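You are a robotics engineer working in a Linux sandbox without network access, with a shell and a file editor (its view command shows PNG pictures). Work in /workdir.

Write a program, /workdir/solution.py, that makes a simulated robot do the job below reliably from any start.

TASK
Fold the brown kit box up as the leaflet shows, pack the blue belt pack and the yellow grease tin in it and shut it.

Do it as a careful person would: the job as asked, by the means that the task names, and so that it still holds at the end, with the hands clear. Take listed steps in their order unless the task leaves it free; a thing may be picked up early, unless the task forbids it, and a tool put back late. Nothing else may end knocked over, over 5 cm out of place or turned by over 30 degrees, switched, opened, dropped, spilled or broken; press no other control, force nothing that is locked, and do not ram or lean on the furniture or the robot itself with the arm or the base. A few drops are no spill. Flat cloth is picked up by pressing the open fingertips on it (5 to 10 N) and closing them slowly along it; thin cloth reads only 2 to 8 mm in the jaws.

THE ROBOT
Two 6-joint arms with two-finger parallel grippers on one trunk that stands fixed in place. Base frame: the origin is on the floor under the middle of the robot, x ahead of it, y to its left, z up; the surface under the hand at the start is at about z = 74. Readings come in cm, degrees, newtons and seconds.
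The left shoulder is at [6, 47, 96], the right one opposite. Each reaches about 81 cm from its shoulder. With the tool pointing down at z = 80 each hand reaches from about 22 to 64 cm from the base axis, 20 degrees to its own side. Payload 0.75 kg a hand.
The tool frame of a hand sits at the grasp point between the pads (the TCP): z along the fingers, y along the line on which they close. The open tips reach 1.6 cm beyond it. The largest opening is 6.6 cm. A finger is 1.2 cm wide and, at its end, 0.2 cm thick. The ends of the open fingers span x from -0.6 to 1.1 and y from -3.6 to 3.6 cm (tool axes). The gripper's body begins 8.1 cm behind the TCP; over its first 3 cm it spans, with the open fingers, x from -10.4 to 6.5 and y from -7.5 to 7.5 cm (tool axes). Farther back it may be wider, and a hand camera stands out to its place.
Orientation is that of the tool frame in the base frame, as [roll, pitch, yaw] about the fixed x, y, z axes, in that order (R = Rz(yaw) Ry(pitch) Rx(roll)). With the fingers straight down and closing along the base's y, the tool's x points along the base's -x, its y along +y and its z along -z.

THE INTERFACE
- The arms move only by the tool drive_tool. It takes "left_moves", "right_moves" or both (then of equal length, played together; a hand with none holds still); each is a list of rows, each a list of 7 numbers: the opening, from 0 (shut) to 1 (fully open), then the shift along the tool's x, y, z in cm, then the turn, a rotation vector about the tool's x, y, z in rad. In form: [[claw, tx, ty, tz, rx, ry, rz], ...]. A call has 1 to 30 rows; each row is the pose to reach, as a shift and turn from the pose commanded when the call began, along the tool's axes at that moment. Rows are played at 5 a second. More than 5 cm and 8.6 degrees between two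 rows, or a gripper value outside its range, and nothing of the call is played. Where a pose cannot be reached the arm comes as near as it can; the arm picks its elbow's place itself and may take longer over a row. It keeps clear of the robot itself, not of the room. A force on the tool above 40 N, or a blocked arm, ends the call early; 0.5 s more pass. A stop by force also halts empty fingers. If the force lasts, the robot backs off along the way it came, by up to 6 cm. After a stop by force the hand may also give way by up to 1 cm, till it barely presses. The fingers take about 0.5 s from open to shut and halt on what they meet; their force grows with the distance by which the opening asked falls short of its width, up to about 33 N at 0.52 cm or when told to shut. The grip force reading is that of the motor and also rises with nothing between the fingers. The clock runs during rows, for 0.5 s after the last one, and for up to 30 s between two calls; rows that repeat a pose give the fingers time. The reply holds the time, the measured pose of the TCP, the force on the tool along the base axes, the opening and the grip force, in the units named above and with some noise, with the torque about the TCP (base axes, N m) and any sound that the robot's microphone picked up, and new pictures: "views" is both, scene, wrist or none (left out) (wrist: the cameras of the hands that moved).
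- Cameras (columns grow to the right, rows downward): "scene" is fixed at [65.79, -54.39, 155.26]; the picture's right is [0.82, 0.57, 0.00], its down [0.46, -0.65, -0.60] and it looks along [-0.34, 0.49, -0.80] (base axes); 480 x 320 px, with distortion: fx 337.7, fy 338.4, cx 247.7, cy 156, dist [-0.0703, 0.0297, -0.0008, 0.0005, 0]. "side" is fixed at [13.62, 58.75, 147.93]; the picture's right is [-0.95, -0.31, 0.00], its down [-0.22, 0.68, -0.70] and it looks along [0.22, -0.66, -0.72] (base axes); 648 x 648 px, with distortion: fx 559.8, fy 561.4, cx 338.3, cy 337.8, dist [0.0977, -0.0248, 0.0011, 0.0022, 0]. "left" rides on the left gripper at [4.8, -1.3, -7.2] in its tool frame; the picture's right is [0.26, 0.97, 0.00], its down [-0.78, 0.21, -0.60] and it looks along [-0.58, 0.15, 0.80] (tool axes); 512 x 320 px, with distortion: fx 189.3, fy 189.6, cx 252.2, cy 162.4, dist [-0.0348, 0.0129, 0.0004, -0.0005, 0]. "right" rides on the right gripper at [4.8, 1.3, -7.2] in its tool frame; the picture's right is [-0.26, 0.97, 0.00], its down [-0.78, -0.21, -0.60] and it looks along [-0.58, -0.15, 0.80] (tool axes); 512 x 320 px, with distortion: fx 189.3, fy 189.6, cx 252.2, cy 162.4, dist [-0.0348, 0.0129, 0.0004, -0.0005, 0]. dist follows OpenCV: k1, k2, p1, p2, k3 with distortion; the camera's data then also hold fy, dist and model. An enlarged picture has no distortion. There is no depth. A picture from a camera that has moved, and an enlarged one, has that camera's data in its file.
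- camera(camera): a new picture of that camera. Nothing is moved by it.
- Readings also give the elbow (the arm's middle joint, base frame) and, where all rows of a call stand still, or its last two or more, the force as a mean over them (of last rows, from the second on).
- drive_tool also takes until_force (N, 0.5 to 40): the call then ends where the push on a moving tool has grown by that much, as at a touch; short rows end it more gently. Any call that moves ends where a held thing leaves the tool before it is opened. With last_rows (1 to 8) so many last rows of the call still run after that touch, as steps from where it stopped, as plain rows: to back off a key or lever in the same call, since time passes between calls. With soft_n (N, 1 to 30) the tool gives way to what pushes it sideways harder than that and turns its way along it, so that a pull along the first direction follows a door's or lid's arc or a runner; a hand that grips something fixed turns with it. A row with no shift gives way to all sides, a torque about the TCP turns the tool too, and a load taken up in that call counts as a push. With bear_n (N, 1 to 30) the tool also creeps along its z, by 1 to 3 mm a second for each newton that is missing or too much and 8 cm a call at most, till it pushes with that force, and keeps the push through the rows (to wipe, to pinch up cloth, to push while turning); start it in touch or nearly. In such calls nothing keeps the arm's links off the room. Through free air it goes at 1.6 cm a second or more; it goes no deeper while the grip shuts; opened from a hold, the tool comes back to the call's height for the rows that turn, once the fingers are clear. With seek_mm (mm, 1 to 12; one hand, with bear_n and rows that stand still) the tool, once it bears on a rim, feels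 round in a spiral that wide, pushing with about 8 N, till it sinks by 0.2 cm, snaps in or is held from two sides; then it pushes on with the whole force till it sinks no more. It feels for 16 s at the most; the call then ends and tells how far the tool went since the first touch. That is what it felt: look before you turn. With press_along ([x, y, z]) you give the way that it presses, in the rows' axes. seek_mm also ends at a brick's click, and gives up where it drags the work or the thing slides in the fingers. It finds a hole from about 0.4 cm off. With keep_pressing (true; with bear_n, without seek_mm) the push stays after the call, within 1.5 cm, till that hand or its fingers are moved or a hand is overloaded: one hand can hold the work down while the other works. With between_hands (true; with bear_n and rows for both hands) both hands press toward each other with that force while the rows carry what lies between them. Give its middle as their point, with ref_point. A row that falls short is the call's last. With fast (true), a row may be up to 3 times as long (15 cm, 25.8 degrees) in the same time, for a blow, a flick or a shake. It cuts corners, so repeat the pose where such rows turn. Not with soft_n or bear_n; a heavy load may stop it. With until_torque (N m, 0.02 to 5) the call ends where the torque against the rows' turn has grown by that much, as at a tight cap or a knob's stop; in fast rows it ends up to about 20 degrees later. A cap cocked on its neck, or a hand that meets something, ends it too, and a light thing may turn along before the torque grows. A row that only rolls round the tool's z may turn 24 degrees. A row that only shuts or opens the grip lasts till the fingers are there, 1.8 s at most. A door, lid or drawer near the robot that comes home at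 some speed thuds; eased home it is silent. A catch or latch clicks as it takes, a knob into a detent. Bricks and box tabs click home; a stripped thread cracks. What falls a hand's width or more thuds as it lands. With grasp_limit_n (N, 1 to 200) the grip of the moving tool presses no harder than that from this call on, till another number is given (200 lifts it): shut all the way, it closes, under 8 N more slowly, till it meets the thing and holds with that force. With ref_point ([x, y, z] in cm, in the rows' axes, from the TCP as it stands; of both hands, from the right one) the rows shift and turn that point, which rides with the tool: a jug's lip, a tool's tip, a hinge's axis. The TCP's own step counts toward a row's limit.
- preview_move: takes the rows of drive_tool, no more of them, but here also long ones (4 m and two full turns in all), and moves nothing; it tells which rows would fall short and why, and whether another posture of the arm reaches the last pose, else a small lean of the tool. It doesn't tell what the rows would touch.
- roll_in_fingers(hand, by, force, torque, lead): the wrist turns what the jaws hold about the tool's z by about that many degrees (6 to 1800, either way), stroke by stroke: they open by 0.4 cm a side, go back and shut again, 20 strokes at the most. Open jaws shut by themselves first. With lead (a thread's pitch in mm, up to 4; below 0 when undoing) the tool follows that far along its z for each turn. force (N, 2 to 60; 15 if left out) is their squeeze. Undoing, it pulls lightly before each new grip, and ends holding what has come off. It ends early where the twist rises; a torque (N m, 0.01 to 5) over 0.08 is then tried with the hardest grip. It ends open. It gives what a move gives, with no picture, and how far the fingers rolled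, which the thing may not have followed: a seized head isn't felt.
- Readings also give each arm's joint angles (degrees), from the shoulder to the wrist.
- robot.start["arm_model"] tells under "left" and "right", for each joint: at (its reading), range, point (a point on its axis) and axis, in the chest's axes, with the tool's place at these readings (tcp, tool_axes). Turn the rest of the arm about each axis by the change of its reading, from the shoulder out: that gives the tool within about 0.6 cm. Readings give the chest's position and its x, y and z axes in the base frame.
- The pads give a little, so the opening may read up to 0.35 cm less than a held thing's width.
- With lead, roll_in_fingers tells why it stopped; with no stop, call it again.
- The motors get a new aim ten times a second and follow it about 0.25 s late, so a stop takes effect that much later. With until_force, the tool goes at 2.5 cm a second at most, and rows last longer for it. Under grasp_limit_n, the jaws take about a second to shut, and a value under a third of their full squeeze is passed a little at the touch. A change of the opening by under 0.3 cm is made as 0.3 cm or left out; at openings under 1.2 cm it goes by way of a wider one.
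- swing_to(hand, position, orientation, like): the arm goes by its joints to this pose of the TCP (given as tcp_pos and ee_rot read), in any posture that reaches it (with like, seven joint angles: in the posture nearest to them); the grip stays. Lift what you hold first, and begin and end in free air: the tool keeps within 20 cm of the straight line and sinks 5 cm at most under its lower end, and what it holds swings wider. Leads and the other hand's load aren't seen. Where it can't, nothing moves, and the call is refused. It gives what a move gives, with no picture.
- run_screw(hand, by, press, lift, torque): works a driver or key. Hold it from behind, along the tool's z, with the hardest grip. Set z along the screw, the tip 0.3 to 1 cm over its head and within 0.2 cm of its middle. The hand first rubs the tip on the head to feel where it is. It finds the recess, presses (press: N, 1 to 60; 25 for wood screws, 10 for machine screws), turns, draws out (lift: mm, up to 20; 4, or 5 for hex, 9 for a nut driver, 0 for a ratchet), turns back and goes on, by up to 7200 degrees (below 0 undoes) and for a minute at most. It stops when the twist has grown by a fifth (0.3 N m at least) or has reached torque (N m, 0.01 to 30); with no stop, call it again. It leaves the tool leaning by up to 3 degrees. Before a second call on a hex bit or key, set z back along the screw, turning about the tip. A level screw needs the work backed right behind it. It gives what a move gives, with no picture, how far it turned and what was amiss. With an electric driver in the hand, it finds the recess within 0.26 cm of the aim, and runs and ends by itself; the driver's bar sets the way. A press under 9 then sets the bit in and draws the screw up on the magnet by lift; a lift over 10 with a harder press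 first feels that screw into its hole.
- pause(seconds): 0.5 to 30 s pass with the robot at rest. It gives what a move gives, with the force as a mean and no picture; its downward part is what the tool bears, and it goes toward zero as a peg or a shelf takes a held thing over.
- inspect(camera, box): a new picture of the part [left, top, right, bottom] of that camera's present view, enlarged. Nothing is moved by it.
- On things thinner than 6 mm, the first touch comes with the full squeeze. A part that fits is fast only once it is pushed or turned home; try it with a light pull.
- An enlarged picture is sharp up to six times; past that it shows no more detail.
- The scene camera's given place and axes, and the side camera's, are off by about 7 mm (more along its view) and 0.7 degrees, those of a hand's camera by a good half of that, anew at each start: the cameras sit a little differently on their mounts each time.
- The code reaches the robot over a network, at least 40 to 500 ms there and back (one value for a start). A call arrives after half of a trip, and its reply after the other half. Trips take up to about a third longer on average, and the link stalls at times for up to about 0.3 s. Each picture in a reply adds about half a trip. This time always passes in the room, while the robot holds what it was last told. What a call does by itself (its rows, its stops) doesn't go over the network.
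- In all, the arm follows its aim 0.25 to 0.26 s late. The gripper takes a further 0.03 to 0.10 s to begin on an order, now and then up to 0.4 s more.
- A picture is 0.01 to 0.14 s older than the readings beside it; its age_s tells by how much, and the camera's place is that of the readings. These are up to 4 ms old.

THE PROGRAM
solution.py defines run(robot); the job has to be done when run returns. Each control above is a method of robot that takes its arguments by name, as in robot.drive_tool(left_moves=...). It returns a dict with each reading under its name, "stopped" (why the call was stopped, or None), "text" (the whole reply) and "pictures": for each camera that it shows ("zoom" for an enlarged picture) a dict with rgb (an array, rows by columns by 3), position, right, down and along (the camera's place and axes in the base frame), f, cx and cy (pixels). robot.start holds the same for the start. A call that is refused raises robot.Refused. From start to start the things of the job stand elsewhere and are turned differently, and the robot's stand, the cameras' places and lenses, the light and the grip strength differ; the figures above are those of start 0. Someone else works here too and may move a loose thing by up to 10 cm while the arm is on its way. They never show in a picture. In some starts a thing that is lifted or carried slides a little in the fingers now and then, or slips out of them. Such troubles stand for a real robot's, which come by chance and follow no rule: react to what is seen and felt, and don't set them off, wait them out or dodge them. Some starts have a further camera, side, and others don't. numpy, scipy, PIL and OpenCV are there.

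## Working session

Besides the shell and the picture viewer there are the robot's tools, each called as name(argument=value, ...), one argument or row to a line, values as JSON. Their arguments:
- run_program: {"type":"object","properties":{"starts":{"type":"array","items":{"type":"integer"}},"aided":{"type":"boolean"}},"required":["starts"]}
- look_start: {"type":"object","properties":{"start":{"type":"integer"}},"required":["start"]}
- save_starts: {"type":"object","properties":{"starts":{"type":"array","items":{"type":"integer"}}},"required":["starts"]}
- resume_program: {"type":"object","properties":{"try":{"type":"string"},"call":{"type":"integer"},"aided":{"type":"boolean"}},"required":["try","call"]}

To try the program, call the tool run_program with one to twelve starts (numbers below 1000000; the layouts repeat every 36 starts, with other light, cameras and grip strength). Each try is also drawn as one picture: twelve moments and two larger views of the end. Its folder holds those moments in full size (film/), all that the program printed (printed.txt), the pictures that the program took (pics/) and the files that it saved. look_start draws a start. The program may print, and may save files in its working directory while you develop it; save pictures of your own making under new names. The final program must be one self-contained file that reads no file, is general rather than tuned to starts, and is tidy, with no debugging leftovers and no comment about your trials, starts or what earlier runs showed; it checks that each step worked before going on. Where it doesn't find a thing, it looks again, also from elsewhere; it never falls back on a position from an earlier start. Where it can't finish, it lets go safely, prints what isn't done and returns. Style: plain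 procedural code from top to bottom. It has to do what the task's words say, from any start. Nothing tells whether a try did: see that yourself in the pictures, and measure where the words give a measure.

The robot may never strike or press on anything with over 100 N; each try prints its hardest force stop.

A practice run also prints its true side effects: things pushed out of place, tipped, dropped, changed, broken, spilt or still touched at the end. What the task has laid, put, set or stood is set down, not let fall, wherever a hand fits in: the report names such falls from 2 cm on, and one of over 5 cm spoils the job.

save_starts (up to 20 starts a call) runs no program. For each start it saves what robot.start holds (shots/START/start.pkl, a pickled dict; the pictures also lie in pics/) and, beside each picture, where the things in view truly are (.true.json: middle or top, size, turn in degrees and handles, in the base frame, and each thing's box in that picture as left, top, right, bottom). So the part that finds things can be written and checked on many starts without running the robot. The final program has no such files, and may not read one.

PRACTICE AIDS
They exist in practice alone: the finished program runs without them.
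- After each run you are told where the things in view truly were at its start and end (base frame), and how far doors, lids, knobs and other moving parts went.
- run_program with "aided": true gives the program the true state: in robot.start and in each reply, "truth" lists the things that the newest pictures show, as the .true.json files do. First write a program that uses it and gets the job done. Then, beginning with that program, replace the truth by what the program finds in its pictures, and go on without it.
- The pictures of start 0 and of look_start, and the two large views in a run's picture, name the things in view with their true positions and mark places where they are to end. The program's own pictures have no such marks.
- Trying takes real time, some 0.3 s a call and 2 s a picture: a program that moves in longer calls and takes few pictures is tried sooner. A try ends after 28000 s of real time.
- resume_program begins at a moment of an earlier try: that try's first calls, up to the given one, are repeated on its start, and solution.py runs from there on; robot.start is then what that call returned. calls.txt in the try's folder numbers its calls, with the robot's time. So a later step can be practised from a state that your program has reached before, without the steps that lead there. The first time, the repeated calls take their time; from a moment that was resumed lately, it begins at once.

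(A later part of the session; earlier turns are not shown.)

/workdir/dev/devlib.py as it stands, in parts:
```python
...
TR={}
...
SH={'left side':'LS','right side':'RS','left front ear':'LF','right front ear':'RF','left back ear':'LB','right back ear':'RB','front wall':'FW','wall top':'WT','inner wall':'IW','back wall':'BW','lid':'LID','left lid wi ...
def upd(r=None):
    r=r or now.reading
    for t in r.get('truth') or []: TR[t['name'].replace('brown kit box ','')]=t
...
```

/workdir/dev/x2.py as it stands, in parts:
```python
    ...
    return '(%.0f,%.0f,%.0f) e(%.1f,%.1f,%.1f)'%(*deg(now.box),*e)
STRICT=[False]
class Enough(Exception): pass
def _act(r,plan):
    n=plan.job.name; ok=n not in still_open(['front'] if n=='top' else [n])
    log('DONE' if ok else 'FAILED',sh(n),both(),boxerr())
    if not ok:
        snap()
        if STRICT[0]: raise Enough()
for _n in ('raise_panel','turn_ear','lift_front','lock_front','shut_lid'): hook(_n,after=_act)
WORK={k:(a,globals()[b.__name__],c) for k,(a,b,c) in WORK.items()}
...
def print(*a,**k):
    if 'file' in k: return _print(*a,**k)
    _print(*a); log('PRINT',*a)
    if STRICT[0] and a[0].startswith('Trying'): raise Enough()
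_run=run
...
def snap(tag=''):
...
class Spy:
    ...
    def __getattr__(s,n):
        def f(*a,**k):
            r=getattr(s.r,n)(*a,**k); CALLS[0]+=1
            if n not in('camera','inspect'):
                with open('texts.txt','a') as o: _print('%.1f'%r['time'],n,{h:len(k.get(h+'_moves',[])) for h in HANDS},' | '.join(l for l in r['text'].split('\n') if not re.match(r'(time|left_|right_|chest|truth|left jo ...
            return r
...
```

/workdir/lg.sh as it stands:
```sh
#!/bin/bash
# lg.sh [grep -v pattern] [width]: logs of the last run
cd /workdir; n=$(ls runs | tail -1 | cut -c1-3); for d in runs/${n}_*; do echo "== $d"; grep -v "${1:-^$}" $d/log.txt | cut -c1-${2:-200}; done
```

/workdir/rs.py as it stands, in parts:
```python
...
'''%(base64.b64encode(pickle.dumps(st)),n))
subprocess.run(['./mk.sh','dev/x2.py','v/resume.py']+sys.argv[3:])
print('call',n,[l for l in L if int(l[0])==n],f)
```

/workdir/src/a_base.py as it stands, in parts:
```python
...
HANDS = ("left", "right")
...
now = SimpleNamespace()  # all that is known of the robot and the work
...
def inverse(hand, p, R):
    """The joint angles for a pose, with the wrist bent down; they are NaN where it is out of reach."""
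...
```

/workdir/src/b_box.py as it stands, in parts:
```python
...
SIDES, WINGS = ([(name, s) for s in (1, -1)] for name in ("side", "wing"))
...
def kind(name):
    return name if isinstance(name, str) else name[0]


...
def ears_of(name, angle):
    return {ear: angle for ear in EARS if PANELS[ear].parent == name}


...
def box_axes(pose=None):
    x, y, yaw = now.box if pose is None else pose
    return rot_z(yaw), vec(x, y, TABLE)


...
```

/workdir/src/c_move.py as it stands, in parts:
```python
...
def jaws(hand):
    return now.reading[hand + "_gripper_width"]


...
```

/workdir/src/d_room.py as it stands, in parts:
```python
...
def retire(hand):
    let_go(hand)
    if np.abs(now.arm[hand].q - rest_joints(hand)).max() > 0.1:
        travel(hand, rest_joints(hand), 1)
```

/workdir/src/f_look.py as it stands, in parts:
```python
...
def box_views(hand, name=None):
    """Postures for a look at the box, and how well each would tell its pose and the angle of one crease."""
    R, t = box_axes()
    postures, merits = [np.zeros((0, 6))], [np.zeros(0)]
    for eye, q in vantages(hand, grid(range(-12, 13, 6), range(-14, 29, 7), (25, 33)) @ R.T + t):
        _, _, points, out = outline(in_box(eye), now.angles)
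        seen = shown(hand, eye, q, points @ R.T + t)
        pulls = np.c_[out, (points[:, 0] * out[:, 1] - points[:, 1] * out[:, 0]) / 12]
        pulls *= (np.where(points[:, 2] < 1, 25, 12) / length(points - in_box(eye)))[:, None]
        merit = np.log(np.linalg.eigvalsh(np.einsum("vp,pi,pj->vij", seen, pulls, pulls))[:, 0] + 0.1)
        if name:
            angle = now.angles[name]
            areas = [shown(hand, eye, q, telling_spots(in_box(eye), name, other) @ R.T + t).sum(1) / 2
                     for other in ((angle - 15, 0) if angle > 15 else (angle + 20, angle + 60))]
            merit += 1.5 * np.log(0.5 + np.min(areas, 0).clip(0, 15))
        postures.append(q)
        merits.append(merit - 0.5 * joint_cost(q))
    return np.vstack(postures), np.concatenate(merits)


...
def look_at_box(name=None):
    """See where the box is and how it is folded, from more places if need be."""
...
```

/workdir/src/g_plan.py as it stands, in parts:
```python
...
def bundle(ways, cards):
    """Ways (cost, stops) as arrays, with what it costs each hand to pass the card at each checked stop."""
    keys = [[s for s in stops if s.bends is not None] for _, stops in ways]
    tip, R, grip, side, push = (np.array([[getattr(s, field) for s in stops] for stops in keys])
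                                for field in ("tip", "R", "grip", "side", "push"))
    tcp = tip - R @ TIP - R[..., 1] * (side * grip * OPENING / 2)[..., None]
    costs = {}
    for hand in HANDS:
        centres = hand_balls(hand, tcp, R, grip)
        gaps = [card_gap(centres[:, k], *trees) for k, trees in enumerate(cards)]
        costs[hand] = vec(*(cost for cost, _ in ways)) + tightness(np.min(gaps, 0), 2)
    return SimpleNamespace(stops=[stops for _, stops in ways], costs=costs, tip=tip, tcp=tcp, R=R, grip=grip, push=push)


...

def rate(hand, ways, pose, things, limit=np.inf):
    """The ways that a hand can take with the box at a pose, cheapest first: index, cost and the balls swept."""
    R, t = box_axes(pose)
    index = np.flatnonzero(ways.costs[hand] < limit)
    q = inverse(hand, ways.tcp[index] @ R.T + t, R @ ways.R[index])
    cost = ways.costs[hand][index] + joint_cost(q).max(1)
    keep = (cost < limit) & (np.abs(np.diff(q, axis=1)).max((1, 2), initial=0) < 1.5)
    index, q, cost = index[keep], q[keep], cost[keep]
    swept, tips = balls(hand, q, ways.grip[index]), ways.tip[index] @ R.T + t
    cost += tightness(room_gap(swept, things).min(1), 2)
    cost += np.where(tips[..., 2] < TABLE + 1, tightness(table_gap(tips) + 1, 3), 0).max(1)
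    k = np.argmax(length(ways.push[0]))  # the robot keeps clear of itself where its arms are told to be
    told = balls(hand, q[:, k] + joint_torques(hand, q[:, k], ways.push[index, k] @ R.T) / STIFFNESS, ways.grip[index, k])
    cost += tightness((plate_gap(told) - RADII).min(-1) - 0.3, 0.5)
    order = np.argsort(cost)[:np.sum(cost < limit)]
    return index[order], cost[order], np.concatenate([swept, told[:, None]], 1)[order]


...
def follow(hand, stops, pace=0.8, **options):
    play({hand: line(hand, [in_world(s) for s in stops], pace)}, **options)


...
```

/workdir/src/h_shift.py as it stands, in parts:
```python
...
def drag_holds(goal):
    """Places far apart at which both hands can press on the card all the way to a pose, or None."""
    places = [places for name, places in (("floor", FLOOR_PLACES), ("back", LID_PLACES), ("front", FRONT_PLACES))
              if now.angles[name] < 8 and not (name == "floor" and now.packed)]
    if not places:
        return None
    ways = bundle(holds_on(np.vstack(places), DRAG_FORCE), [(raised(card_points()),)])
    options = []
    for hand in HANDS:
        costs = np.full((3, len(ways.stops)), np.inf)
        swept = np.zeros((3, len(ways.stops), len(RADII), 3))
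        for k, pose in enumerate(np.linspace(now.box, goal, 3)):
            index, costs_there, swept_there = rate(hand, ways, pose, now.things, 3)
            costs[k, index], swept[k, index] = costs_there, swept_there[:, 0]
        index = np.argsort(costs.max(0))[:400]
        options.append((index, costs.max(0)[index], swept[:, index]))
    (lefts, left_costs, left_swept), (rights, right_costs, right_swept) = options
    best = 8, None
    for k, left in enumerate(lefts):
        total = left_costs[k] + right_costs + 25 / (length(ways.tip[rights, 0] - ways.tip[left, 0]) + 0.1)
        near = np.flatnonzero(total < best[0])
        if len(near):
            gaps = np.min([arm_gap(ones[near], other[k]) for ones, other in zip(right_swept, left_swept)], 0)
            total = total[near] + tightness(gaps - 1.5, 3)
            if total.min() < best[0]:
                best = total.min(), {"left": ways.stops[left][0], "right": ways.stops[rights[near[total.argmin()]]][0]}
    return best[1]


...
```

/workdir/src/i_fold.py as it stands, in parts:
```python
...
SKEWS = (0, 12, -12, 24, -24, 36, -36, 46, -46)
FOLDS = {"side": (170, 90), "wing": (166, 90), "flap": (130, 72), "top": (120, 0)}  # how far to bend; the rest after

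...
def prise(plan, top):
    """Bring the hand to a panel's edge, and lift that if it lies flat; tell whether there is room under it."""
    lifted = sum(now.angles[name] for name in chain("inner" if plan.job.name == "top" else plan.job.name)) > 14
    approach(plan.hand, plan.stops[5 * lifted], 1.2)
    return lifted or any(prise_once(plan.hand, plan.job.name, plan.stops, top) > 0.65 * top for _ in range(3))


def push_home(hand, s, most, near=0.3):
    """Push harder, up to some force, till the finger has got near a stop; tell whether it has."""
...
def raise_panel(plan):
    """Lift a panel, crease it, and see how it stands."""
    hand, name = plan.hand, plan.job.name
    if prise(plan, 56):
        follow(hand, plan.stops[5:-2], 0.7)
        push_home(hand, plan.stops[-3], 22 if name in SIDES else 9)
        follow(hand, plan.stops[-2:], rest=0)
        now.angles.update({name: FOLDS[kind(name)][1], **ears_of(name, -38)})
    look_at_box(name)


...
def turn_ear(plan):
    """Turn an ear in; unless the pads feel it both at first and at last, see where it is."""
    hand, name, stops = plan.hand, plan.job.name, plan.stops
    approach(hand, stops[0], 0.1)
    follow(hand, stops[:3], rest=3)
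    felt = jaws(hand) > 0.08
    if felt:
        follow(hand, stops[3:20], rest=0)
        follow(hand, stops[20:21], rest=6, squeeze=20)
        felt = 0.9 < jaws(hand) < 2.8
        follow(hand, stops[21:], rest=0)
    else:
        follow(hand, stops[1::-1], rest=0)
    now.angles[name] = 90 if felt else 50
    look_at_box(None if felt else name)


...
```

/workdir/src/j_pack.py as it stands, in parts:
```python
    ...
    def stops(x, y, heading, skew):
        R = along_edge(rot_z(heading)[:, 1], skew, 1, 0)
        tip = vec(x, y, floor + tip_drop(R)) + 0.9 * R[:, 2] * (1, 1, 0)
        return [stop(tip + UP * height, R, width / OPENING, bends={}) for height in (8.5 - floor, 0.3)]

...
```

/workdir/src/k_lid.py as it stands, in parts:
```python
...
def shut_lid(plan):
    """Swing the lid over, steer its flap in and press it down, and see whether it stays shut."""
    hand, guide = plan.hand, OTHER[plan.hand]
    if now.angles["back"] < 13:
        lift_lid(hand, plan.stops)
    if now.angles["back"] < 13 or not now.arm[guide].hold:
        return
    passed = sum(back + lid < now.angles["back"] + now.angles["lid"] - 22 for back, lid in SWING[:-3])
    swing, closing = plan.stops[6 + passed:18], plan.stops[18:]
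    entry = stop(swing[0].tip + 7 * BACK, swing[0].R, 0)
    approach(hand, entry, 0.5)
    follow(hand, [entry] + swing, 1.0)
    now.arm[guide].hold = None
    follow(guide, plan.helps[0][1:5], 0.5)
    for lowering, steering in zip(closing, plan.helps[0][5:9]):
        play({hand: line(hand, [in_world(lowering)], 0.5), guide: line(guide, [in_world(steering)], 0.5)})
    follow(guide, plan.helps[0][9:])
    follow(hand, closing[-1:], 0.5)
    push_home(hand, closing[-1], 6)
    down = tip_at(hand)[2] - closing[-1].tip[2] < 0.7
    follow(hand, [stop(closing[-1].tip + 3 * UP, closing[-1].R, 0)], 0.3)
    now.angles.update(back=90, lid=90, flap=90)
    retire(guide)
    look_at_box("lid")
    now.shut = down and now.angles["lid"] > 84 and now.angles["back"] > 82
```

```bash
cd /workdir; python3 - <<'E'
def sub(p,a,b):
    t=open(p).read(); assert a in t,(p,a); open(p,'w').write(t.replace(a,b))
sub('src/i_fold.py','squeeze=20','squeeze=8')
sub('src/i_fold.py','0.9 < jaws(hand) < 2.8','0.6 < jaws(hand) < 2.8')
sub('src/i_fold.py','''FOLDS = {"side": (170, 90), "wing": (166, 90), "flap": (130, 72), "top": (120, 0)}  # how far to bend; the rest after''',
'''# For each kind of panel: how far it is bent, with what force at the most, and the angle at which it then rests.
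FOLDS = {"side": (170, 22, 90), "wing": (172, 15, 92), "flap": (132, 9, 72), "top": (120, 0, 0)}''')
sub('src/i_fold.py','''        push_home(hand, plan.stops[-3], 22 if name in SIDES else 9)
        follow(hand, plan.stops[-2:], rest=0)
        now.angles.update({name: FOLDS[kind(name)][1], **ears_of(name, -38)})''','''        push_home(hand, plan.stops[-3], force)
        follow(hand, plan.stops[-2:], rest=0)
        now.angles.update({name: resting, **ears_of(name, -38)})''')
sub('src/i_fold.py','''    hand, name = plan.hand, plan.job.name
    if prise(plan, 56):''','''    hand, name = plan.hand, plan.job.name
    _, force, resting = FOLDS[kind(name)]
    if prise(plan, 56):''')
sub('src/g_plan.py','''    for hand in HANDS:
        works = rate(''','''    for hand in HANDS if base < limit else ():
        works = rate(''')
sub('src/h_shift.py','''        for k, pose in enumerate(np.linspace(now.box, goal, 3)):
            index, costs_there, swept_there = rate(hand, ways, pose, now.things, 3)
            costs[k, index], swept[k, index] = costs_there, swept_there[:, 0]
''','''        rolls = []
        for k, pose in enumerate(np.linspace(now.box, goal, 3)):
            index, costs_there, swept_there = rate(hand, ways, pose, now.things, 3)
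            costs[k, index], swept[k, index] = costs_there, swept_there[:, 0]
            rolls.append(postures(hand, ways, pose)[:, 0, 5])
        costs[:, np.ptp(rolls, axis=0) > 2] = np.inf
''')
sub('src/g_plan.py','''def rate(hand, ways, pose, things, limit=np.inf):''','''def postures(hand, ways, pose, index=slice(None)):
    R, t = box_axes(pose)
    return inverse(hand, ways.tcp[index] @ R.T + t, R @ ways.R[index])


def rate(hand, ways, pose, things, limit=np.inf):''')
sub('src/g_plan.py','''    q = inverse(hand, ways.tcp[index] @ R.T + t, R @ ways.R[index])
    cost =''','''    q = postures(hand, ways, pose, index)
    cost =''')
sub('src/f_look.py','postures, merits','qs, merits')
sub('src/f_look.py','postures.append','qs.append')
sub('src/f_look.py','np.vstack(postures)','np.vstack(qs)')
sub('src/k_lid.py','''    now.angles.update(back=90, lid=90, flap=90)
    retire(guide)
    look_at_box("lid")
    now.shut = down and now.angles["lid"] > 84 and now.angles["back"] > 82''','''    flap = now.angles["flap"]
    now.angles.update(back=90, lid=90, flap=90)
    retire(guide)
    look_at_box("lid")
    now.shut = down and now.angles["lid"] > 84 and now.angles["back"] > 82
    now.angles["flap"] = 90 if now.shut else flap''')
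# dev
sub('dev/x2.py',"""        snap()
        if STRICT[0]: raise Enough()""","""        snap(); FAILS.append(n)
        if STRICT[0] or len(FAILS)>4: raise Enough()""")
sub('dev/x2.py',"STRICT=[False]","STRICT=[False]; FAILS=[]")
sub('dev/x2.py',"if STRICT[0] and a[0].startswith('Trying'): raise Enough()","""if a[0].startswith('Trying'):
        FAILS.append(0)
        if STRICT[0] or len(FAILS)>4: raise Enough()""")
sub('dev/x2.py',"""*[(r[h+'_joint angles'],r[h+'_force']) for h in HANDS],file=o)""","""(upd(r),angs0())[1],*[(r[h+'_joint angles'],r[h+'_force']) for h in HANDS],file=o)""")
open('dev/x2.py','a').write('''
def angs0(): return ' '.join(f"{s}={TR[n]['now']:.0f}" for n,s in SH.items() if n in TR and abs(TR[n]['now'])>0.9)
''')
E
grep -n "postures" src/*.py | grep -v '"""' | head -20; ./mk.sh dev/x2.py
```

```text
src/g_plan.py:68:def postures(hand, ways, pose, index=slice(None)):
src/g_plan.py:77:    q = postures(hand, ways, pose, index)
src/h_shift.py:57:            rolls.append(postures(hand, ways, pose)[:, 0, 5])
```

run_program(
  starts=[32,3,25,9],
  aided=true,
)

```text
start 32: the program ran to its end; ended at 1136 s after 456 calls; force stops 2, the hardest at 40 N; side effects: none; picture: runs/068_start32/film.png
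truly, at the start (base frame, cm): brown kit box middle [34.8, 1.3, 74.1], turned 15.0 degrees; blue belt pack middle [35.4, -36.8, 75.0], turned 112.0 degrees; brown kit box inside top [34.8, 1.4, 74.3], turned 15.0 degrees; yellow grease tin middle [40.2, -22.2, 75.0], turned 121.0 degrees; brown kit box left side middle [23.4, -1.7, 74.1], turned to 0.0 degrees (shut 90.0, open 0.0); brown kit box left back ear middle [20.8, 8.2, 74.1], turned to 0.0 degrees (shut 90.0, open 0.0); brown kit box back wall middle [32.2, 11.3, 74.1], turned to -0.0 degrees (shut 90.0, open 0.0); brown kit box inner wall middle [39.0, -14.4, 74.1], turned to -0.0 degrees (shut 90.0, open 0.0); brown kit box left front ear middle [26.1, -11.7, 74.1], turned to -0.0 degrees (shut 90.0, open 0.0); brown kit box front wall middle [37.5, -8.7, 74.1], turned to -0.0 degrees (shut 90.0, open 0.0); brown kit box wall top middle [38.3, -11.6, 74.1], turned to -0.0 degrees (shut 90.0, open 0.0); brown kit box right side middle [46.3, 4.3, 74.1], turned to 0.0 degrees (shut 90.0, open 0.0); brown kit box left lid wing middle [19.3, 18.3, 74.1], turned to 0.0 degrees (shut 90.0, open 0.0); brown kit box lid middle [29.7, 20.7, 74.1], turned to 0.0 degrees (shut 90.0, open 0.0); brown kit box right back ear middle [43.6, 14.2, 74.1], turned to 0.0 degrees (shut 90.0, open 0.0); brown kit box right front ear middle [48.9, -5.6, 74.1], turned to -0.0 degrees (shut 90.0, open 0.0)
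truly, at the end (base frame, cm): brown kit box middle [33.9, -9.5, 74.1], turned -9.0 degrees; blue belt pack middle [30.6, -8.6, 75.3], turned -98.0 degrees; brown kit box inside top [34.0, -9.3, 74.3], turned -9.0 degrees; yellow grease tin middle [37.5, -9.8, 75.3], turned 106.0 degrees; brown kit box wall top middle [32.8, -16.8, 79.4], turned to 94.0 degrees (shut 90.0, open 0.0); brown kit box lid flap middle [32.9, -15.9, 78.0], turned to 89.6 degrees (shut 90.0, open 0.0); brown kit box front wall middle [32.8, -17.1, 76.8], turned to 89.5 degrees (shut 90.0, open 0.0); brown kit box inner wall middle [32.9, -16.4, 76.8], turned to 85.3 degrees (shut 90.0, open 0.0); brown kit box right front ear middle [38.9, -17.7, 76.7], turned to 89.6 degrees (shut 90.0, open 0.0); brown kit box left front ear middle [26.7, -15.8, 76.8], turned to 89.6 degrees (shut 90.0, open 0.0); brown kit box lid middle [34.0, -8.8, 79.8], turned to 89.6 degrees (shut 90.0, open 0.0); brown kit box right lid wing middle [42.2, -10.5, 77.8], turned to 99.5 degrees (shut 90.0, open 0.0); brown kit box left lid wing middle [25.5, -7.9, 77.8], turned to 93.4 degrees (shut 90.0, open 0.0); brown kit box right side middle [42.9, -10.9, 76.8], turned to 91.1 degrees (shut 90.0, open 0.0); brown kit box left side middle [24.9, -8.1, 76.8], turned to 89.7 degrees (shut 90.0, open 0.0); brown kit box back wall middle [35.1, -1.8, 76.8], turned to 87.5 degrees (shut 90.0, open 0.0)
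truly, parts that move: brown kit box left side turns from 90 (shut) to 0 (open) degrees: 0 at the start, 0 to 161.4 on the way, 89.7 at the end; brown kit box left back ear turns from 90 (shut) to 0 (open) degrees: 0 at the start, -78.9 to 172 on the way, 89.9 at the end; brown kit box back wall turns from 90 (shut) to 0 (open) degrees: -0 at the start, -1.1 to 90.5 on the way, 87.5 at the end; brown kit box inner wall turns from 90 (shut) to 0 (open) degrees: -0 at the start, -0.1 to 110.1 on the way, 85.3 at the end; brown kit box left front ear turns from 90 (shut) to 0 (open) degrees: -0 at the start, -78.9 to 172 on the way, 89.6 at the end; brown kit box front wall turns from 90 (shut) to 0 (open) degrees: -0 at the start, -0 to 90.5 on the way, 89.5 at the end; brown kit box wall top turns from 90 (shut) to 0 (open) degrees: -0 at the start, -0 to 97 on the way, 94 at the end; brown kit box right side turns from 90 (shut) to 0 (open) degrees: 0 at the start, 0 to 160.6 on the way, 91.1 at the end
Trying again, since a hand was stopped in row 20 (left hand): the force on the tool passed its limit at 40 N (the readings are from after the stop); the commanded pose is now the measured one
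Trying again, since a hand was stopped in row 12 (left hand): the force on the tool passed its limit at 40 N (the readings are from after the stop); the commanded pose is now the measured one
The box is folded, packed and shut.

start 3: the program ran to its end; ended at 1457 s after 557 calls; force stops 0; side effects: kit box lid is still touched; picture: runs/068_start3/film.png
truly, at the start (base frame, cm): brown kit box middle [39.1, 1.7, 74.1], turned 22.0 degrees; blue belt pack middle [39.9, -28.1, 75.0], turned -62.0 degrees; brown kit box inside top [39.0, 1.9, 74.3], turned 22.0 degrees; yellow grease tin middle [59.2, -22.9, 75.0], turned 170.0 degrees; brown kit box left back ear middle [24.3, 6.8, 74.1], turned to 0.0 degrees (shut 90.0, open 0.0); brown kit box back wall middle [35.2, 11.3, 74.1], turned to -0.0 degrees (shut 90.0, open 0.0); brown kit box left side middle [28.1, -2.7, 74.1], turned to 0.0 degrees (shut 90.0, open 0.0); brown kit box inner wall middle [45.2, -13.3, 74.1], turned to -0.0 degrees (shut 90.0, open 0.0); brown kit box left front ear middle [32.0, -12.2, 74.1], turned to -0.0 degrees (shut 90.0, open 0.0); brown kit box left lid wing middle [21.4, 16.6, 74.1], turned to 0.0 degrees (shut 90.0, open 0.0); brown kit box wall top middle [44.1, -10.6, 74.1], turned to -0.0 degrees (shut 90.0, open 0.0); brown kit box lid middle [31.5, 20.4, 74.1], turned to -0.0 degrees (shut 90.0, open 0.0); brown kit box front wall middle [43.0, -7.8, 74.1], turned to -0.0 degrees (shut 90.0, open 0.0); brown kit box right back ear middle [46.1, 15.7, 74.1], turned to 0.0 degrees (shut 90.0, open 0.0); brown kit box right side middle [50.0, 6.2, 74.1], turned to -0.0 degrees (shut 90.0, open 0.0); brown kit box right lid wing middle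 [41.3, 24.7, 74.1], turned to 0.0 degrees (shut 90.0, open 0.0)
truly, at the end (base frame, cm): brown kit box middle [47.5, 10.1, 74.1], turned -10.0 degrees; blue belt pack middle [42.7, 9.2, 75.3], turned 81.0 degrees; brown kit box inside top [47.6, 10.2, 74.3], turned -10.0 degrees; yellow grease tin middle [50.0, 7.2, 75.3], turned 156.0 degrees; brown kit box lid flap middle [48.1, 13.7, 93.7], turned to 9.4 degrees (shut 90.0, open 0.0); brown kit box left lid wing middle [40.1, 17.1, 84.8], turned to 95.6 degrees (shut 90.0, open 0.0); brown kit box lid middle [48.8, 17.6, 85.3], turned to 54.8 degrees (shut 90.0, open 0.0); brown kit box left back ear middle [42.7, 18.3, 76.7], turned to 89.2 degrees (shut 90.0, open 0.0); brown kit box right lid wing middle [57.1, 14.2, 84.8], turned to 88.9 degrees (shut 90.0, open 0.0); brown kit box back wall middle [49.0, 19.0, 76.4], turned to 58.2 degrees (shut 90.0, open 0.0); brown kit box left side middle [38.6, 11.6, 76.8], turned to 91.2 degrees (shut 90.0, open 0.0); brown kit box right back ear middle [54.9, 16.3, 76.8], turned to 89.2 degrees (shut 90.0, open 0.0); brown kit box wall top middle [46.3, 2.8, 79.4], turned to 93.6 degrees (shut 90.0, open 0.0); brown kit box left front ear middle [40.2, 3.8, 76.7], turned to 89.6 degrees (shut 90.0, open 0.0); brown kit box inner wall middle [46.4, 3.2, 76.8], turned to 85.6 degrees (shut 90.0, open 0.0); brown kit box front wall middle [46.3, 2.5, 76.8], turned to 89.5 degrees (shut 90.0, open 0.0)
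truly, parts that move: brown kit box left back ear turns from 90 (shut) to 0 (open) degrees: 0 at the start, -78.3 to 172 on the way, 89.2 at the end; brown kit box back wall turns from 90 (shut) to 0 (open) degrees: -0 at the start, -2.4 to 90.5 on the way, 58.2 at the end; brown kit box left side turns from 90 (shut) to 0 (open) degrees: 0 at the start, 0 to 160.9 on the way, 91.2 at the end; brown kit box inner wall turns from 90 (shut) to 0 (open) degrees: -0 at the start, -0.1 to 110.9 on the way, 85.6 at the end; brown kit box left front ear turns from 90 (shut) to 0 (open) degrees: -0 at the start, -78.3 to 172 on the way, 89.6 at the end; brown kit box left lid wing turns from 90 (shut) to 0 (open) degrees: 0 at the start, 0 to 171.9 on the way, 95.6 at the end; brown kit box wall top turns from 90 (shut) to 0 (open) degrees: -0 at the start, -0.1 to 96.4 on the way, 93.6 at the end; brown kit box lid turns from 90 (shut) to 0 (open) degrees: -0 at the start, -1 to 84.6 on the way, 54.8 at the end

start 25: the program ran to its end; ended at 1526 s after 637 calls; force stops 3, the hardest at 42 N; side effects: kit box front is still touched; kit box roll is still touched; kit box lid is still touched; kit box flap is still touched; picture: runs/068_start25/film.png
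truly, at the start (base frame, cm): brown kit box middle [39.1, 0.1, 74.1], turned 5.0 degrees; blue belt pack middle [40.2, -23.3, 75.0], turned -13.0 degrees; brown kit box inside top [39.1, 0.2, 74.3], turned 5.0 degrees; yellow grease tin middle [42.7, -32.7, 75.0], turned 32.0 degrees; brown kit box back wall middle [38.2, 10.3, 74.1], turned to -0.0 degrees (shut 90.0, open 0.0); brown kit box left side middle [27.4, -1.0, 74.1], turned to 0.0 degrees (shut 90.0, open 0.0); brown kit box left back ear middle [26.4, 9.2, 74.1], turned to 0.0 degrees (shut 90.0, open 0.0); brown kit box front wall middle [40.1, -10.2, 74.1], turned to -0.0 degrees (shut 90.0, open 0.0); brown kit box lid middle [37.3, 20.1, 74.1], turned to 0.0 degrees (shut 90.0, open 0.0); brown kit box right side middle [50.9, 1.2, 74.1], turned to 0.0 degrees (shut 90.0, open 0.0); brown kit box right back ear middle [49.9, 11.4, 74.1], turned to 0.0 degrees (shut 90.0, open 0.0); brown kit box left front ear middle [28.3, -11.2, 74.1], turned to -0.0 degrees (shut 90.0, open 0.0); brown kit box left lid wing middle [26.5, 19.4, 74.1], turned to 0.0 degrees (shut 90.0, open 0.0); brown kit box wall top middle [40.4, -13.2, 74.1], turned to -0.0 degrees (shut 90.0, open 0.0); brown kit box inner wall middle [40.6, -16.1, 74.1], turned to -0.0 degrees (shut 90.0, open 0.0); brown kit box right lid wing middle [47.9, 21.4, 74.1], turned to 0.0 degrees (shut 90.0, open 0.0)
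truly, at the end (base frame, cm): brown kit box middle [54.0, -0.1, 74.2], turned -30.0 degrees; blue belt pack middle [51.2, 2.1, 75.3], turned -120.0 degrees; brown kit box inside top [54.1, 0.1, 74.3], turned -30.0 degrees; yellow grease tin middle [57.2, -1.6, 75.3], turned -31.0 degrees; brown kit box wall top middle [50.3, -6.3, 79.5], turned to 81.8 degrees (shut 90.0, open 0.0); brown kit box front wall middle [50.1, -6.7, 76.8], turned to 90.4 degrees (shut 90.0, open 0.0); brown kit box inner wall middle [50.5, -6.0, 76.9], turned to 97.4 degrees (shut 90.0, open 0.0); brown kit box right front ear middle [55.7, -9.5, 76.9], turned to 90.8 degrees (shut 90.0, open 0.0); brown kit box lid flap middle [58.3, 7.2, 91.6], turned to -81.0 degrees (shut 90.0, open 0.0); brown kit box left front ear middle [45.0, -3.2, 76.8], turned to 90.7 degrees (shut 90.0, open 0.0); brown kit box left lid wing middle [50.2, 10.5, 83.4], turned to 92.1 degrees (shut 90.0, open 0.0); brown kit box lid middle [58.7, 7.9, 83.9], turned to 76.7 degrees (shut 90.0, open 0.0); brown kit box right side middle [61.9, -4.7, 76.8], turned to 88.8 degrees (shut 90.0, open 0.0); brown kit box left side middle [46.1, 4.5, 76.8], turned to 91.3 degrees (shut 90.0, open 0.0); brown kit box left back ear middle [52.4, 9.3, 76.8], turned to 90.5 degrees (shut 90.0, open 0.0); brown kit box right back ear middle [63.1, 3.0, 76.9], turned to 90.7 degrees (shut 90.0, open 0.0)
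truly, parts that move: brown kit box back wall turns from 90 (shut) to 0 (open) degrees: -0 at the start, -1.1 to 90.5 on the way, 33.3 at the end; brown kit box left side turns from 90 (shut) to 0 (open) degrees: 0 at the start, 0 to 161.5 on the way, 91.3 at the end; brown kit box left back ear turns from 90 (shut) to 0 (open) degrees: 0 at the start, -78.9 to 172 on the way, 90.5 at the end; brown kit box front wall turns from 90 (shut) to 0 (open) degrees: -0 at the start, -0.1 to 90.7 on the way, 90.4 at the end; brown kit box lid turns from 90 (shut) to 0 (open) degrees: 0 at the start, -0.3 to 92.4 on the way, 76.7 at the end; brown kit box right side turns from 90 (shut) to 0 (open) degrees: 0 at the start, 0 to 159.4 on the way, 88.8 at the end; brown kit box right back ear turns from 90 (shut) to 0 (open) degrees: 0 at the start, -66.8 to 172 on the way, 90.7 at the end; brown kit box left front ear turns from 90 (shut) to 0 (open) degrees: -0 at the start, -78.9 to 172 on the way, 90.7 at the end
Trying again, since a hand was stopped in row 2 (right hand): the force on the tool passed its limit at 42 N (the readings are from after the stop); the commanded pose is now the measured one
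Trying again, since a hand was stopped in row 23 (left hand): the force on the tool passed its limit at 40 N (the readings are from after the stop); the commanded pose is now the measured one
Trying again, since a hand was stopped in row 11 (left hand): the force on the tool passed its limit at 40 N (the readings are from after the stop); the commanded pose is now the measured one

start 9: the program ran to its end; ended at 1318 s after 476 calls; force stops 1, the hardest at 40 N; side effects: kit box lid is still touched; picture: runs/068_start9/film.png
truly, at the start (base frame, cm): brown kit box middle [35.9, 12.3, 74.1], turned 47.0 degrees; blue belt pack middle [51.9, -17.9, 75.0], turned 48.0 degrees; brown kit box inside top [35.8, 12.5, 74.3], turned 47.0 degrees; yellow grease tin middle [59.2, -9.0, 75.0], turned 153.0 degrees; brown kit box left front ear middle [35.4, -3.3, 74.1], turned to -0.0 degrees (shut 90.0, open 0.0); brown kit box left side middle [27.9, 3.7, 74.1], turned to -0.0 degrees (shut 90.0, open 0.0); brown kit box back wall middle [28.4, 19.4, 74.1], turned to -0.0 degrees (shut 90.0, open 0.0); brown kit box inner wall middle [47.9, 1.3, 74.1], turned to -0.0 degrees (shut 90.0, open 0.0); brown kit box wall top middle [45.7, 3.3, 74.1], turned to -0.0 degrees (shut 90.0, open 0.0); brown kit box front wall middle [43.5, 5.3, 74.1], turned to -0.0 degrees (shut 90.0, open 0.0); brown kit box right back ear middle [36.5, 28.0, 74.1], turned to 0.0 degrees (shut 90.0, open 0.0); brown kit box left back ear middle [20.4, 10.7, 74.1], turned to 0.0 degrees (shut 90.0, open 0.0); brown kit box right side middle [44.0, 21.0, 74.1], turned to -0.0 degrees (shut 90.0, open 0.0); brown kit box lid middle [21.2, 26.0, 74.1], turned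 to 0.0 degrees (shut 90.0, open 0.0); brown kit box right lid wing middle [28.2, 34.1, 74.1], turned to 0.0 degrees (shut 90.0, open 0.0); brown kit box left lid wing middle [13.7, 18.4, 74.1], turned to 0.0 degrees (shut 90.0, open 0.0)
truly, at the end (base frame, cm): brown kit box middle [37.1, -10.4, 74.1], turned -37.0 degrees; blue belt pack middle [33.7, -8.5, 75.3], turned 55.0 degrees; brown kit box inside top [37.2, -10.3, 74.3], turned -37.0 degrees; yellow grease tin middle [39.8, -12.7, 75.3], turned 79.0 degrees; brown kit box lid middle [39.8, -6.9, 85.7], turned to 31.8 degrees (shut 90.0, open 0.0); brown kit box lid flap middle [36.4, -11.3, 92.8], turned to 37.1 degrees (shut 90.0, open 0.0); brown kit box right lid wing middle [45.4, -13.6, 85.0], turned to 94.3 degrees (shut 90.0, open 0.0); brown kit box left lid wing middle [31.3, -2.9, 85.0], turned to 78.2 degrees (shut 90.0, open 0.0); brown kit box back wall middle [41.8, -4.2, 76.8], turned to 87.6 degrees (shut 90.0, open 0.0); brown kit box right back ear middle [46.5, -8.4, 76.8], turned to 91.4 degrees (shut 90.0, open 0.0); brown kit box left back ear middle [36.5, -0.9, 76.8], turned to 92.3 degrees (shut 90.0, open 0.0); brown kit box wall top middle [32.7, -16.3, 79.5], turned to 88.1 degrees (shut 90.0, open 0.0); brown kit box right side middle [44.4, -15.9, 76.8], turned to 89.4 degrees (shut 90.0, open 0.0); brown kit box left front ear middle [27.7, -12.5, 76.8], turned to 89.6 degrees (shut 90.0, open 0.0); brown kit box left side middle [29.8, -4.9, 76.8], turned to 89.1 degrees (shut 90.0, open 0.0); brown kit box inner wall middle [32.9, -16.0, 76.9], turned to 91.1 degrees (shut 90.0, open 0.0)
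truly, parts that move: brown kit box left front ear turns from 90 (shut) to 0 (open) degrees: -0 at the start, -78 to 172 on the way, 89.6 at the end; brown kit box left side turns from 90 (shut) to 0 (open) degrees: -0 at the start, -0 to 160.8 on the way, 89.1 at the end; brown kit box back wall turns from 90 (shut) to 0 (open) degrees: -0 at the start, -1.1 to 90.9 on the way, 87.6 at the end; brown kit box inner wall turns from 90 (shut) to 0 (open) degrees: -0 at the start, -0 to 125.9 on the way, 91.1 at the end; brown kit box wall top turns from 90 (shut) to 0 (open) degrees: -0 at the start, -0 to 91.6 on the way, 88.1 at the end; brown kit box front wall turns from 90 (shut) to 0 (open) degrees: -0 at the start, -0.1 to 90.6 on the way, 89.5 at the end; brown kit box right back ear turns from 90 (shut) to 0 (open) degrees: 0 at the start, -78.9 to 172 on the way, 91.4 at the end; brown kit box left back ear turns from 90 (shut) to 0 (open) degrees: 0 at the start, -78 to 172 on the way, 92.3 at the end
Trying again, since a hand was stopped in row 6 (left hand): the force on the tool passed its limit at 40 N (the readings are from after the stop); the commanded pose is now the measured one
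Trying again, since there is no room to work on the lid
Trying again, since there is no room to work on the lid
Trying again, since there is no room to work on the lid
Trying again, since there is no room to work on the lid
```

```bash
cd /workdir; ./lg.sh '^ *[0-9]* *\(prise [5-9]\|drag\|leaflet\|PLAN\|SLIDE\|seen\)' 150
```

```text
== runs/068_start25
  160 DONE s+ RS=90/91 RF=-36/-36 RB=-34/-35 (39,1,7) e(0.4,0.7,0.8)
  252 DONE s- LS=95/96 LF=-44/-43 LB=-44/-43 (40,4,24) e(0.4,0.6,0.9)
  291 DONE e-- LS=86/89 LF=92/90 (40,4,24) e(0.4,0.6,0.9)
  339 DONE e++ RS=85/88 RB=91/90 (41,5,24) e(0.5,0.5,0.9)
  386 DONE e-+ RF=-36/-43 LB=91/90 (41,5,24) e(0.4,0.5,0.2)
  496 DONE e+- RF=91/90 (33,4,-21) e(0.3,0.5,0.5)
  528 DONE top FW=31/28 WT=5/30 IW=57/34 (33,3,-22) e(0.4,0.4,0.3)
  544 PRINT Trying again, since a hand was stopped in row 2 (right hand): the force on the tool passed its limit at 42 N (the readings are from after 
  583 DONE top LS=90/92 RS=91/96 FW=35/30 IW=57/29 (34,6,-21) e(0.5,0.7,1.0)
  708   read_box failed 43 left front share 0.96 135 [48.   40.   40.   -0.23]
  714 DONE front LS=84/92 FW=26/24 WT=6/40 IW=81/47 (36,-0,-15) e(0.2,0.4,-0.1)
  750 DONE top LS=84/84 RS=89/91 FW=40/39 WT=6/21 IW=43/23 (36,-0,-15) e(0.5,0.7,-0.1)
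  856 FAILED front LS=91/84 LF=89/90 FW=52/45 WT=33/55 IW=68/55 (42,0,-14) e(0.6,1.1,0.3)
 1032 DONE front LS=91/90 FW=90/90 WT=83/90 IW=96/90 (33,12,8) e(0.3,0.6,0.4)
 1147 DONE w+ RW=93/92 (48,-7,47) e(0.5,0.7,1.0)
 1175 DONE flap FL=68/69 (48,-8,45) e(0.5,0.7,1.1)
 1257 DONE w- LW=93/100 (51,-7,38) e(0.5,0.9,-0.7)
 1347 CARRY belt pack True [42.04  3.75 93.21] [([41.7, 3.4, 75.3], -87.0, 0), ([42.7, -32.7, 75.0], 32.0, 0)]
 1377 CARRY grease tin True [49.23  4.15 93.21] [([41.7, 3.4, 75.3], -87.0, 0), ([48.6, 3.9, 75.3], 2.0, 0)]
 1418   lift LS=91 RS=91 LF=90 RF=90 LB=89 RB=89 FW=90 WT=83 IW=96 BW=20 LW=93 RW=88 FL=68 | LS=90 RS=90 LF=90 RF=90 LB=90 RB=93 FW=90 WT=90 IW=90 BW=
 1463 FAILED lid BW=53/51 LID=57/58 LW=92/90 RW=89/87 FL=-6/68 (46,5,2) e(0.3,0.5,0.4)
 1485 PRINT Trying again, since a hand was stopped in row 23 (left hand): the force on the tool passed its limit at 40 N (the readings are from after 
 1506 HOLD FAILED
 1525 PRINT Trying again, since a hand was stopped in row 11 (left hand): the force on the tool passed its limit at 40 N (the readings are from after 
 1525 END LS=91 RS=89 LF=91 RF=91 LB=90 RB=91 FW=90 WT=82 IW=97 BW=33 LID=77 LW=92 RW=87 FL=-81 [([51.2, 2.1, 75.3], -120.0, 0), ([57.2, -1.6, 75.3], 
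== runs/068_start3
  185 DONE s- LS=96/96 LF=-44/-43 LB=-44/-43 (40,2,23) e(-0.2,0.1,-0.1)
  245 DONE s+ LS=93/95 RS=92/92 RF=-38/-39 RB=-38/-40 (39,2,25) e(-0.2,0.4,0.1)
  304 DONE e-- LS=86/87 LF=94/90 (39,2,26) e(-0.4,0.0,-0.2)
  363 DONE e++ RS=83/83 RB=92/90 (40,2,26) e(-0.1,0.4,0.6)
  421 DONE e-+ LB=93/90 (40,3,24) e(-0.0,0.4,-0.1)
  546 DONE e+- LS=90/91 RF=92/90 (31,-1,-9) e(-0.0,0.1,-0.0)
  578   read_box failed 36 right front share 0.45 50 [ 0.   35.   35.   15.41]
  585 FAILED top WT=5/-17 IW=3/29 (31,-1,-9) e(-0.1,0.0,-0.0)
  623 DONE top FW=38/35 WT=44/26 (31,-1,-8) e(-0.0,0.5,0.6)
  731 DONE front RS=91/90 LF=90/90 LB=92/100 RB=92/95 FW=90/90 WT=81/90 IW=98/90 (39,-0,-13) e(-0.2,0.5,0.4)
  892 DONE w+ RW=97/92 (48,-8,46) e(-0.2,0.4,0.3)
  923 DONE flap FL=69/70 (48,-8,44) e(-0.2,0.4,0.3)
 1017 DONE w- LW=97/94 (46,-8,38) e(-0.1,0.3,0.2)
 1119 CARRY belt pack True [42.    3.8  92.38] [([41.6, 4.1, 78.5], 87.0, 43), ([59.2, -22.9, 75.0], 170.0, 0)]
 1199 CARRY grease tin True [49.19  4.1  92.38] [([41.7, 3.7, 78.3], 83.0, 40), ([49.3, 4.7, 75.3], 159.0, 0)]
 1212 HOLD FAILED
 1261   lift LS=91 RS=91 LF=90 RF=90 LB=92 RB=90 FW=90 WT=94 IW=85 LW=97 RW=89 FL=69 | LS=90 RS=90 LF=90 RF=90 LB=100 RB=94 FW=90 WT=90 IW=90 LW=96 RW
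 1261 FAILED lid WT=94/90 IW=85/90 RW=89/89 (47,8,-7) e(-0.1,0.4,0.1)
 1310   lift LS=91 RS=91 LF=90 RF=90 LB=92 RB=90 FW=90 WT=94 IW=86 LW=96 RW=89 FL=69 | LS=90 RS=90 LF=90 RF=90 LB=100 RB=96 FW=90 WT=90 IW=90 LW=96 RW
 1310 FAILED lid  (47,8,-7) e(-0.1,0.3,-0.0)
 1360   lift LS=91 RS=91 LF=90 RF=90 LB=92 RB=90 FW=90 WT=94 IW=86 LW=96 RW=89 FL=69 | LS=90 RS=90 LF=90 RF=90 LB=100 RB=96 FW=90 WT=90 IW=90 LW=97 RW
 1360 FAILED lid  (47,8,-7) e(-0.0,0.4,-0.1)
 1411   lift LS=91 RS=91 LF=90 RF=90 LB=92 RB=90 FW=90 WT=94 IW=86 BW=20 LW=96 RW=89 FL=69 | LS=90 RS=90 LF=90 RF=90 LB=100 RB=95 FW=90 WT=90 IW=90 BW
 1455 FAILED lid LB=89/100 BW=58/56 LID=55/57 FL=9/70 (47,10,-10) e(-0.1,0.1,0.4)
 1455 END LS=91 RS=91 LF=90 RF=90 LB=89 RB=89 FW=90 WT=94 IW=86 BW=58 LID=55 LW=96 RW=89 FL=9 [([42.7, 9.2, 75.3], 81.0, 0), ([50.0, 7.2, 75.3], 156.0
== runs/068_start32
  171 DONE s+ RS=91/91 RF=-38/-38 RB=-38/-40 (35,1,16) e(0.3,-0.2,-0.8)
  239   prise 28
  270 DONE s- LS=95/97 LF=-44/-44 LB=-44/-43 (39,4,26) e(0.3,-0.3,-0.5)
  310 DONE e-- LS=87/88 LF=91/90 (39,4,25) e(0.2,-0.3,-1.1)
  366 DONE e++ RS=84/85 RB=91/90 (39,4,25) e(0.3,-0.4,-0.4)
  492   read_box failed 33 left None share 0.69 135 None
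  500 DONE e-+ LB=91/90 (33,4,-22) e(0.3,-0.2,-1.3)
  550 DONE e+- RF=91/90 (34,3,-21) e(0.3,-0.2,-1.2)
  584 DONE top FW=38/41 WT=43/21 IW=2/20 (34,3,-21) e(0.4,-0.0,-1.3)
  628 DONE front LS=91/90 RS=91/90 FW=90/90 WT=94/90 IW=85/90 (34,3,-21) e(0.3,-0.3,-1.1)
  744 DONE w+ RW=100/95 (41,-7,13) e(-0.0,-0.3,-1.4)
  790 DONE flap FL=73/72 (42,-7,12) e(0.2,-0.4,-1.3)
  901 DONE w- LW=94/92 RW=100/100 (33,-5,-21) e(0.3,-0.3,-0.5)
  935 CARRY belt pack True [30.25 -2.86 68.54] [([30.1, -2.7, 75.3], -109.0, 0), ([40.2, -22.2, 75.0], 121.0, 0)]
  959 CARRY grease tin True [36.95 -5.5  68.54] [([30.1, -2.7, 75.3], -109.0, 0), ([36.6, -5.2, 75.3], 94.0, 0)]
 1003   lift LS=90 RS=91 LF=91 RF=90 LB=90 RB=90 FW=90 WT=94 IW=86 BW=21 LW=94 RW=100 FL=72 | LS=90 RS=90 LF=90 RF=90 LB=91 RB=91 FW=90 WT=90 IW=90 BW
 1019 PRINT Trying again, since a hand was stopped in row 20 (left hand): the force on the tool passed its limit at 40 N (the readings are from after 
 1039 HOLD FAILED
 1052   read_box failed 57 left None share 0.55 142 None
 1070 PRINT Trying again, since a hand was stopped in row 12 (left hand): the force on the tool passed its limit at 40 N (the readings are from after 
 1075   read_box failed 59 left lid share 0.77 176 [54.    0.    2.53]
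 1130 DONE lid BW=88/90 LID=90/90 RW=100/93 FL=90/90 (34,-10,-9) e(0.1,-0.2,-0.5)
 1130 PRINT The box is folded, packed and shut.
 1136 END LS=90 RS=91 LF=90 RF=90 LB=90 RB=90 FW=90 WT=94 IW=85 BW=88 LID=90 LW=93 RW=100 FL=90 [([30.6, -8.6, 75.3], -98.0, 0), ([37.5, -9.8, 75.3], 
== runs/068_start9
  158   prise 26
  192 DONE s+ RS=95/98 RF=-44/-50 RB=-44/-46 (35,13,49) e(-0.5,0.0,0.7)
  291 DONE s- LS=95/95 LF=-44/-40 RF=-44/-43 LB=-44/-44 (39,5,26) e(-0.6,0.3,0.2)
  332 DONE e-- LS=86/85 LF=93/90 (40,5,26) e(-0.4,0.3,1.2)
  391 DONE e++ RS=85/94 RF=-44/-48 RB=92/90 (40,5,26) e(-0.3,0.1,1.2)
  449 DONE e-+ RS=85/86 RF=-44/-43 LB=93/90 (40,5,26) e(-0.5,0.1,0.5)
  570 DONE e+- RS=88/89 RF=92/90 (33,-0,-11) e(-0.5,0.1,0.4)
  665 DONE top RS=88/95 FW=37/25 WT=11/30 IW=32/31 (39,4,0) e(-0.6,-0.0,1.0)
  725 DONE front LS=90/90 RS=90/90 LF=90/90 FW=90/90 WT=91/90 IW=88/90 (39,4,0) e(-0.4,0.2,1.4)
  868 DONE w+ RW=97/101 (45,-4,46) e(-0.4,0.0,0.7)
  906   read_box failed 46 left flap share 0.69 108 [72.   32.33]
  912 DONE flap FL=71/71 (45,-5,44) e(-0.2,0.0,0.8)
 1072 DONE w- LW=98/98 (37,-4,-35) e(-0.5,0.2,1.0)
 1176 CARRY belt pack True [32.67 -3.53 86.07] [([32.7, -3.6, 75.3], 85.0, 0), ([59.2, -9.0, 75.0], 153.0, 0)]
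 1208 CARRY grease tin True [39.85 -4.02 86.07] [([32.7, -3.6, 75.3], 85.0, 0), ([40.0, -4.2, 75.3], 110.0, 0)]
 1254   lift LS=89 RS=90 LF=90 RF=90 LB=91 RB=91 FW=90 WT=90 IW=89 BW=13 LW=78 RW=94 FL=66 | LS=90 RS=90 LF=90 RF=90 LB=91 RB=89 FW=90 WT=90 IW=90 BW=
 1287 PRINT Trying again, since a hand was stopped in row 6 (left hand): the force on the tool passed its limit at 40 N (the readings are from after t
 1293 PRINT Trying again, since there is no room to work on the lid
 1302 PRINT Trying again, since there is no room to work on the lid
 1310 PRINT Trying again, since there is no room to work on the lid
 1318 PRINT Trying again, since there is no room to work on the lid
 1318 END LS=89 RS=89 LF=90 RF=90 LB=92 RB=91 FW=90 WT=88 IW=91 BW=88 LID=32 LW=78 RW=94 FL=37 [([33.7, -8.5, 75.3], 55.0, 0), ([39.8, -12.7, 75.3], 7
```

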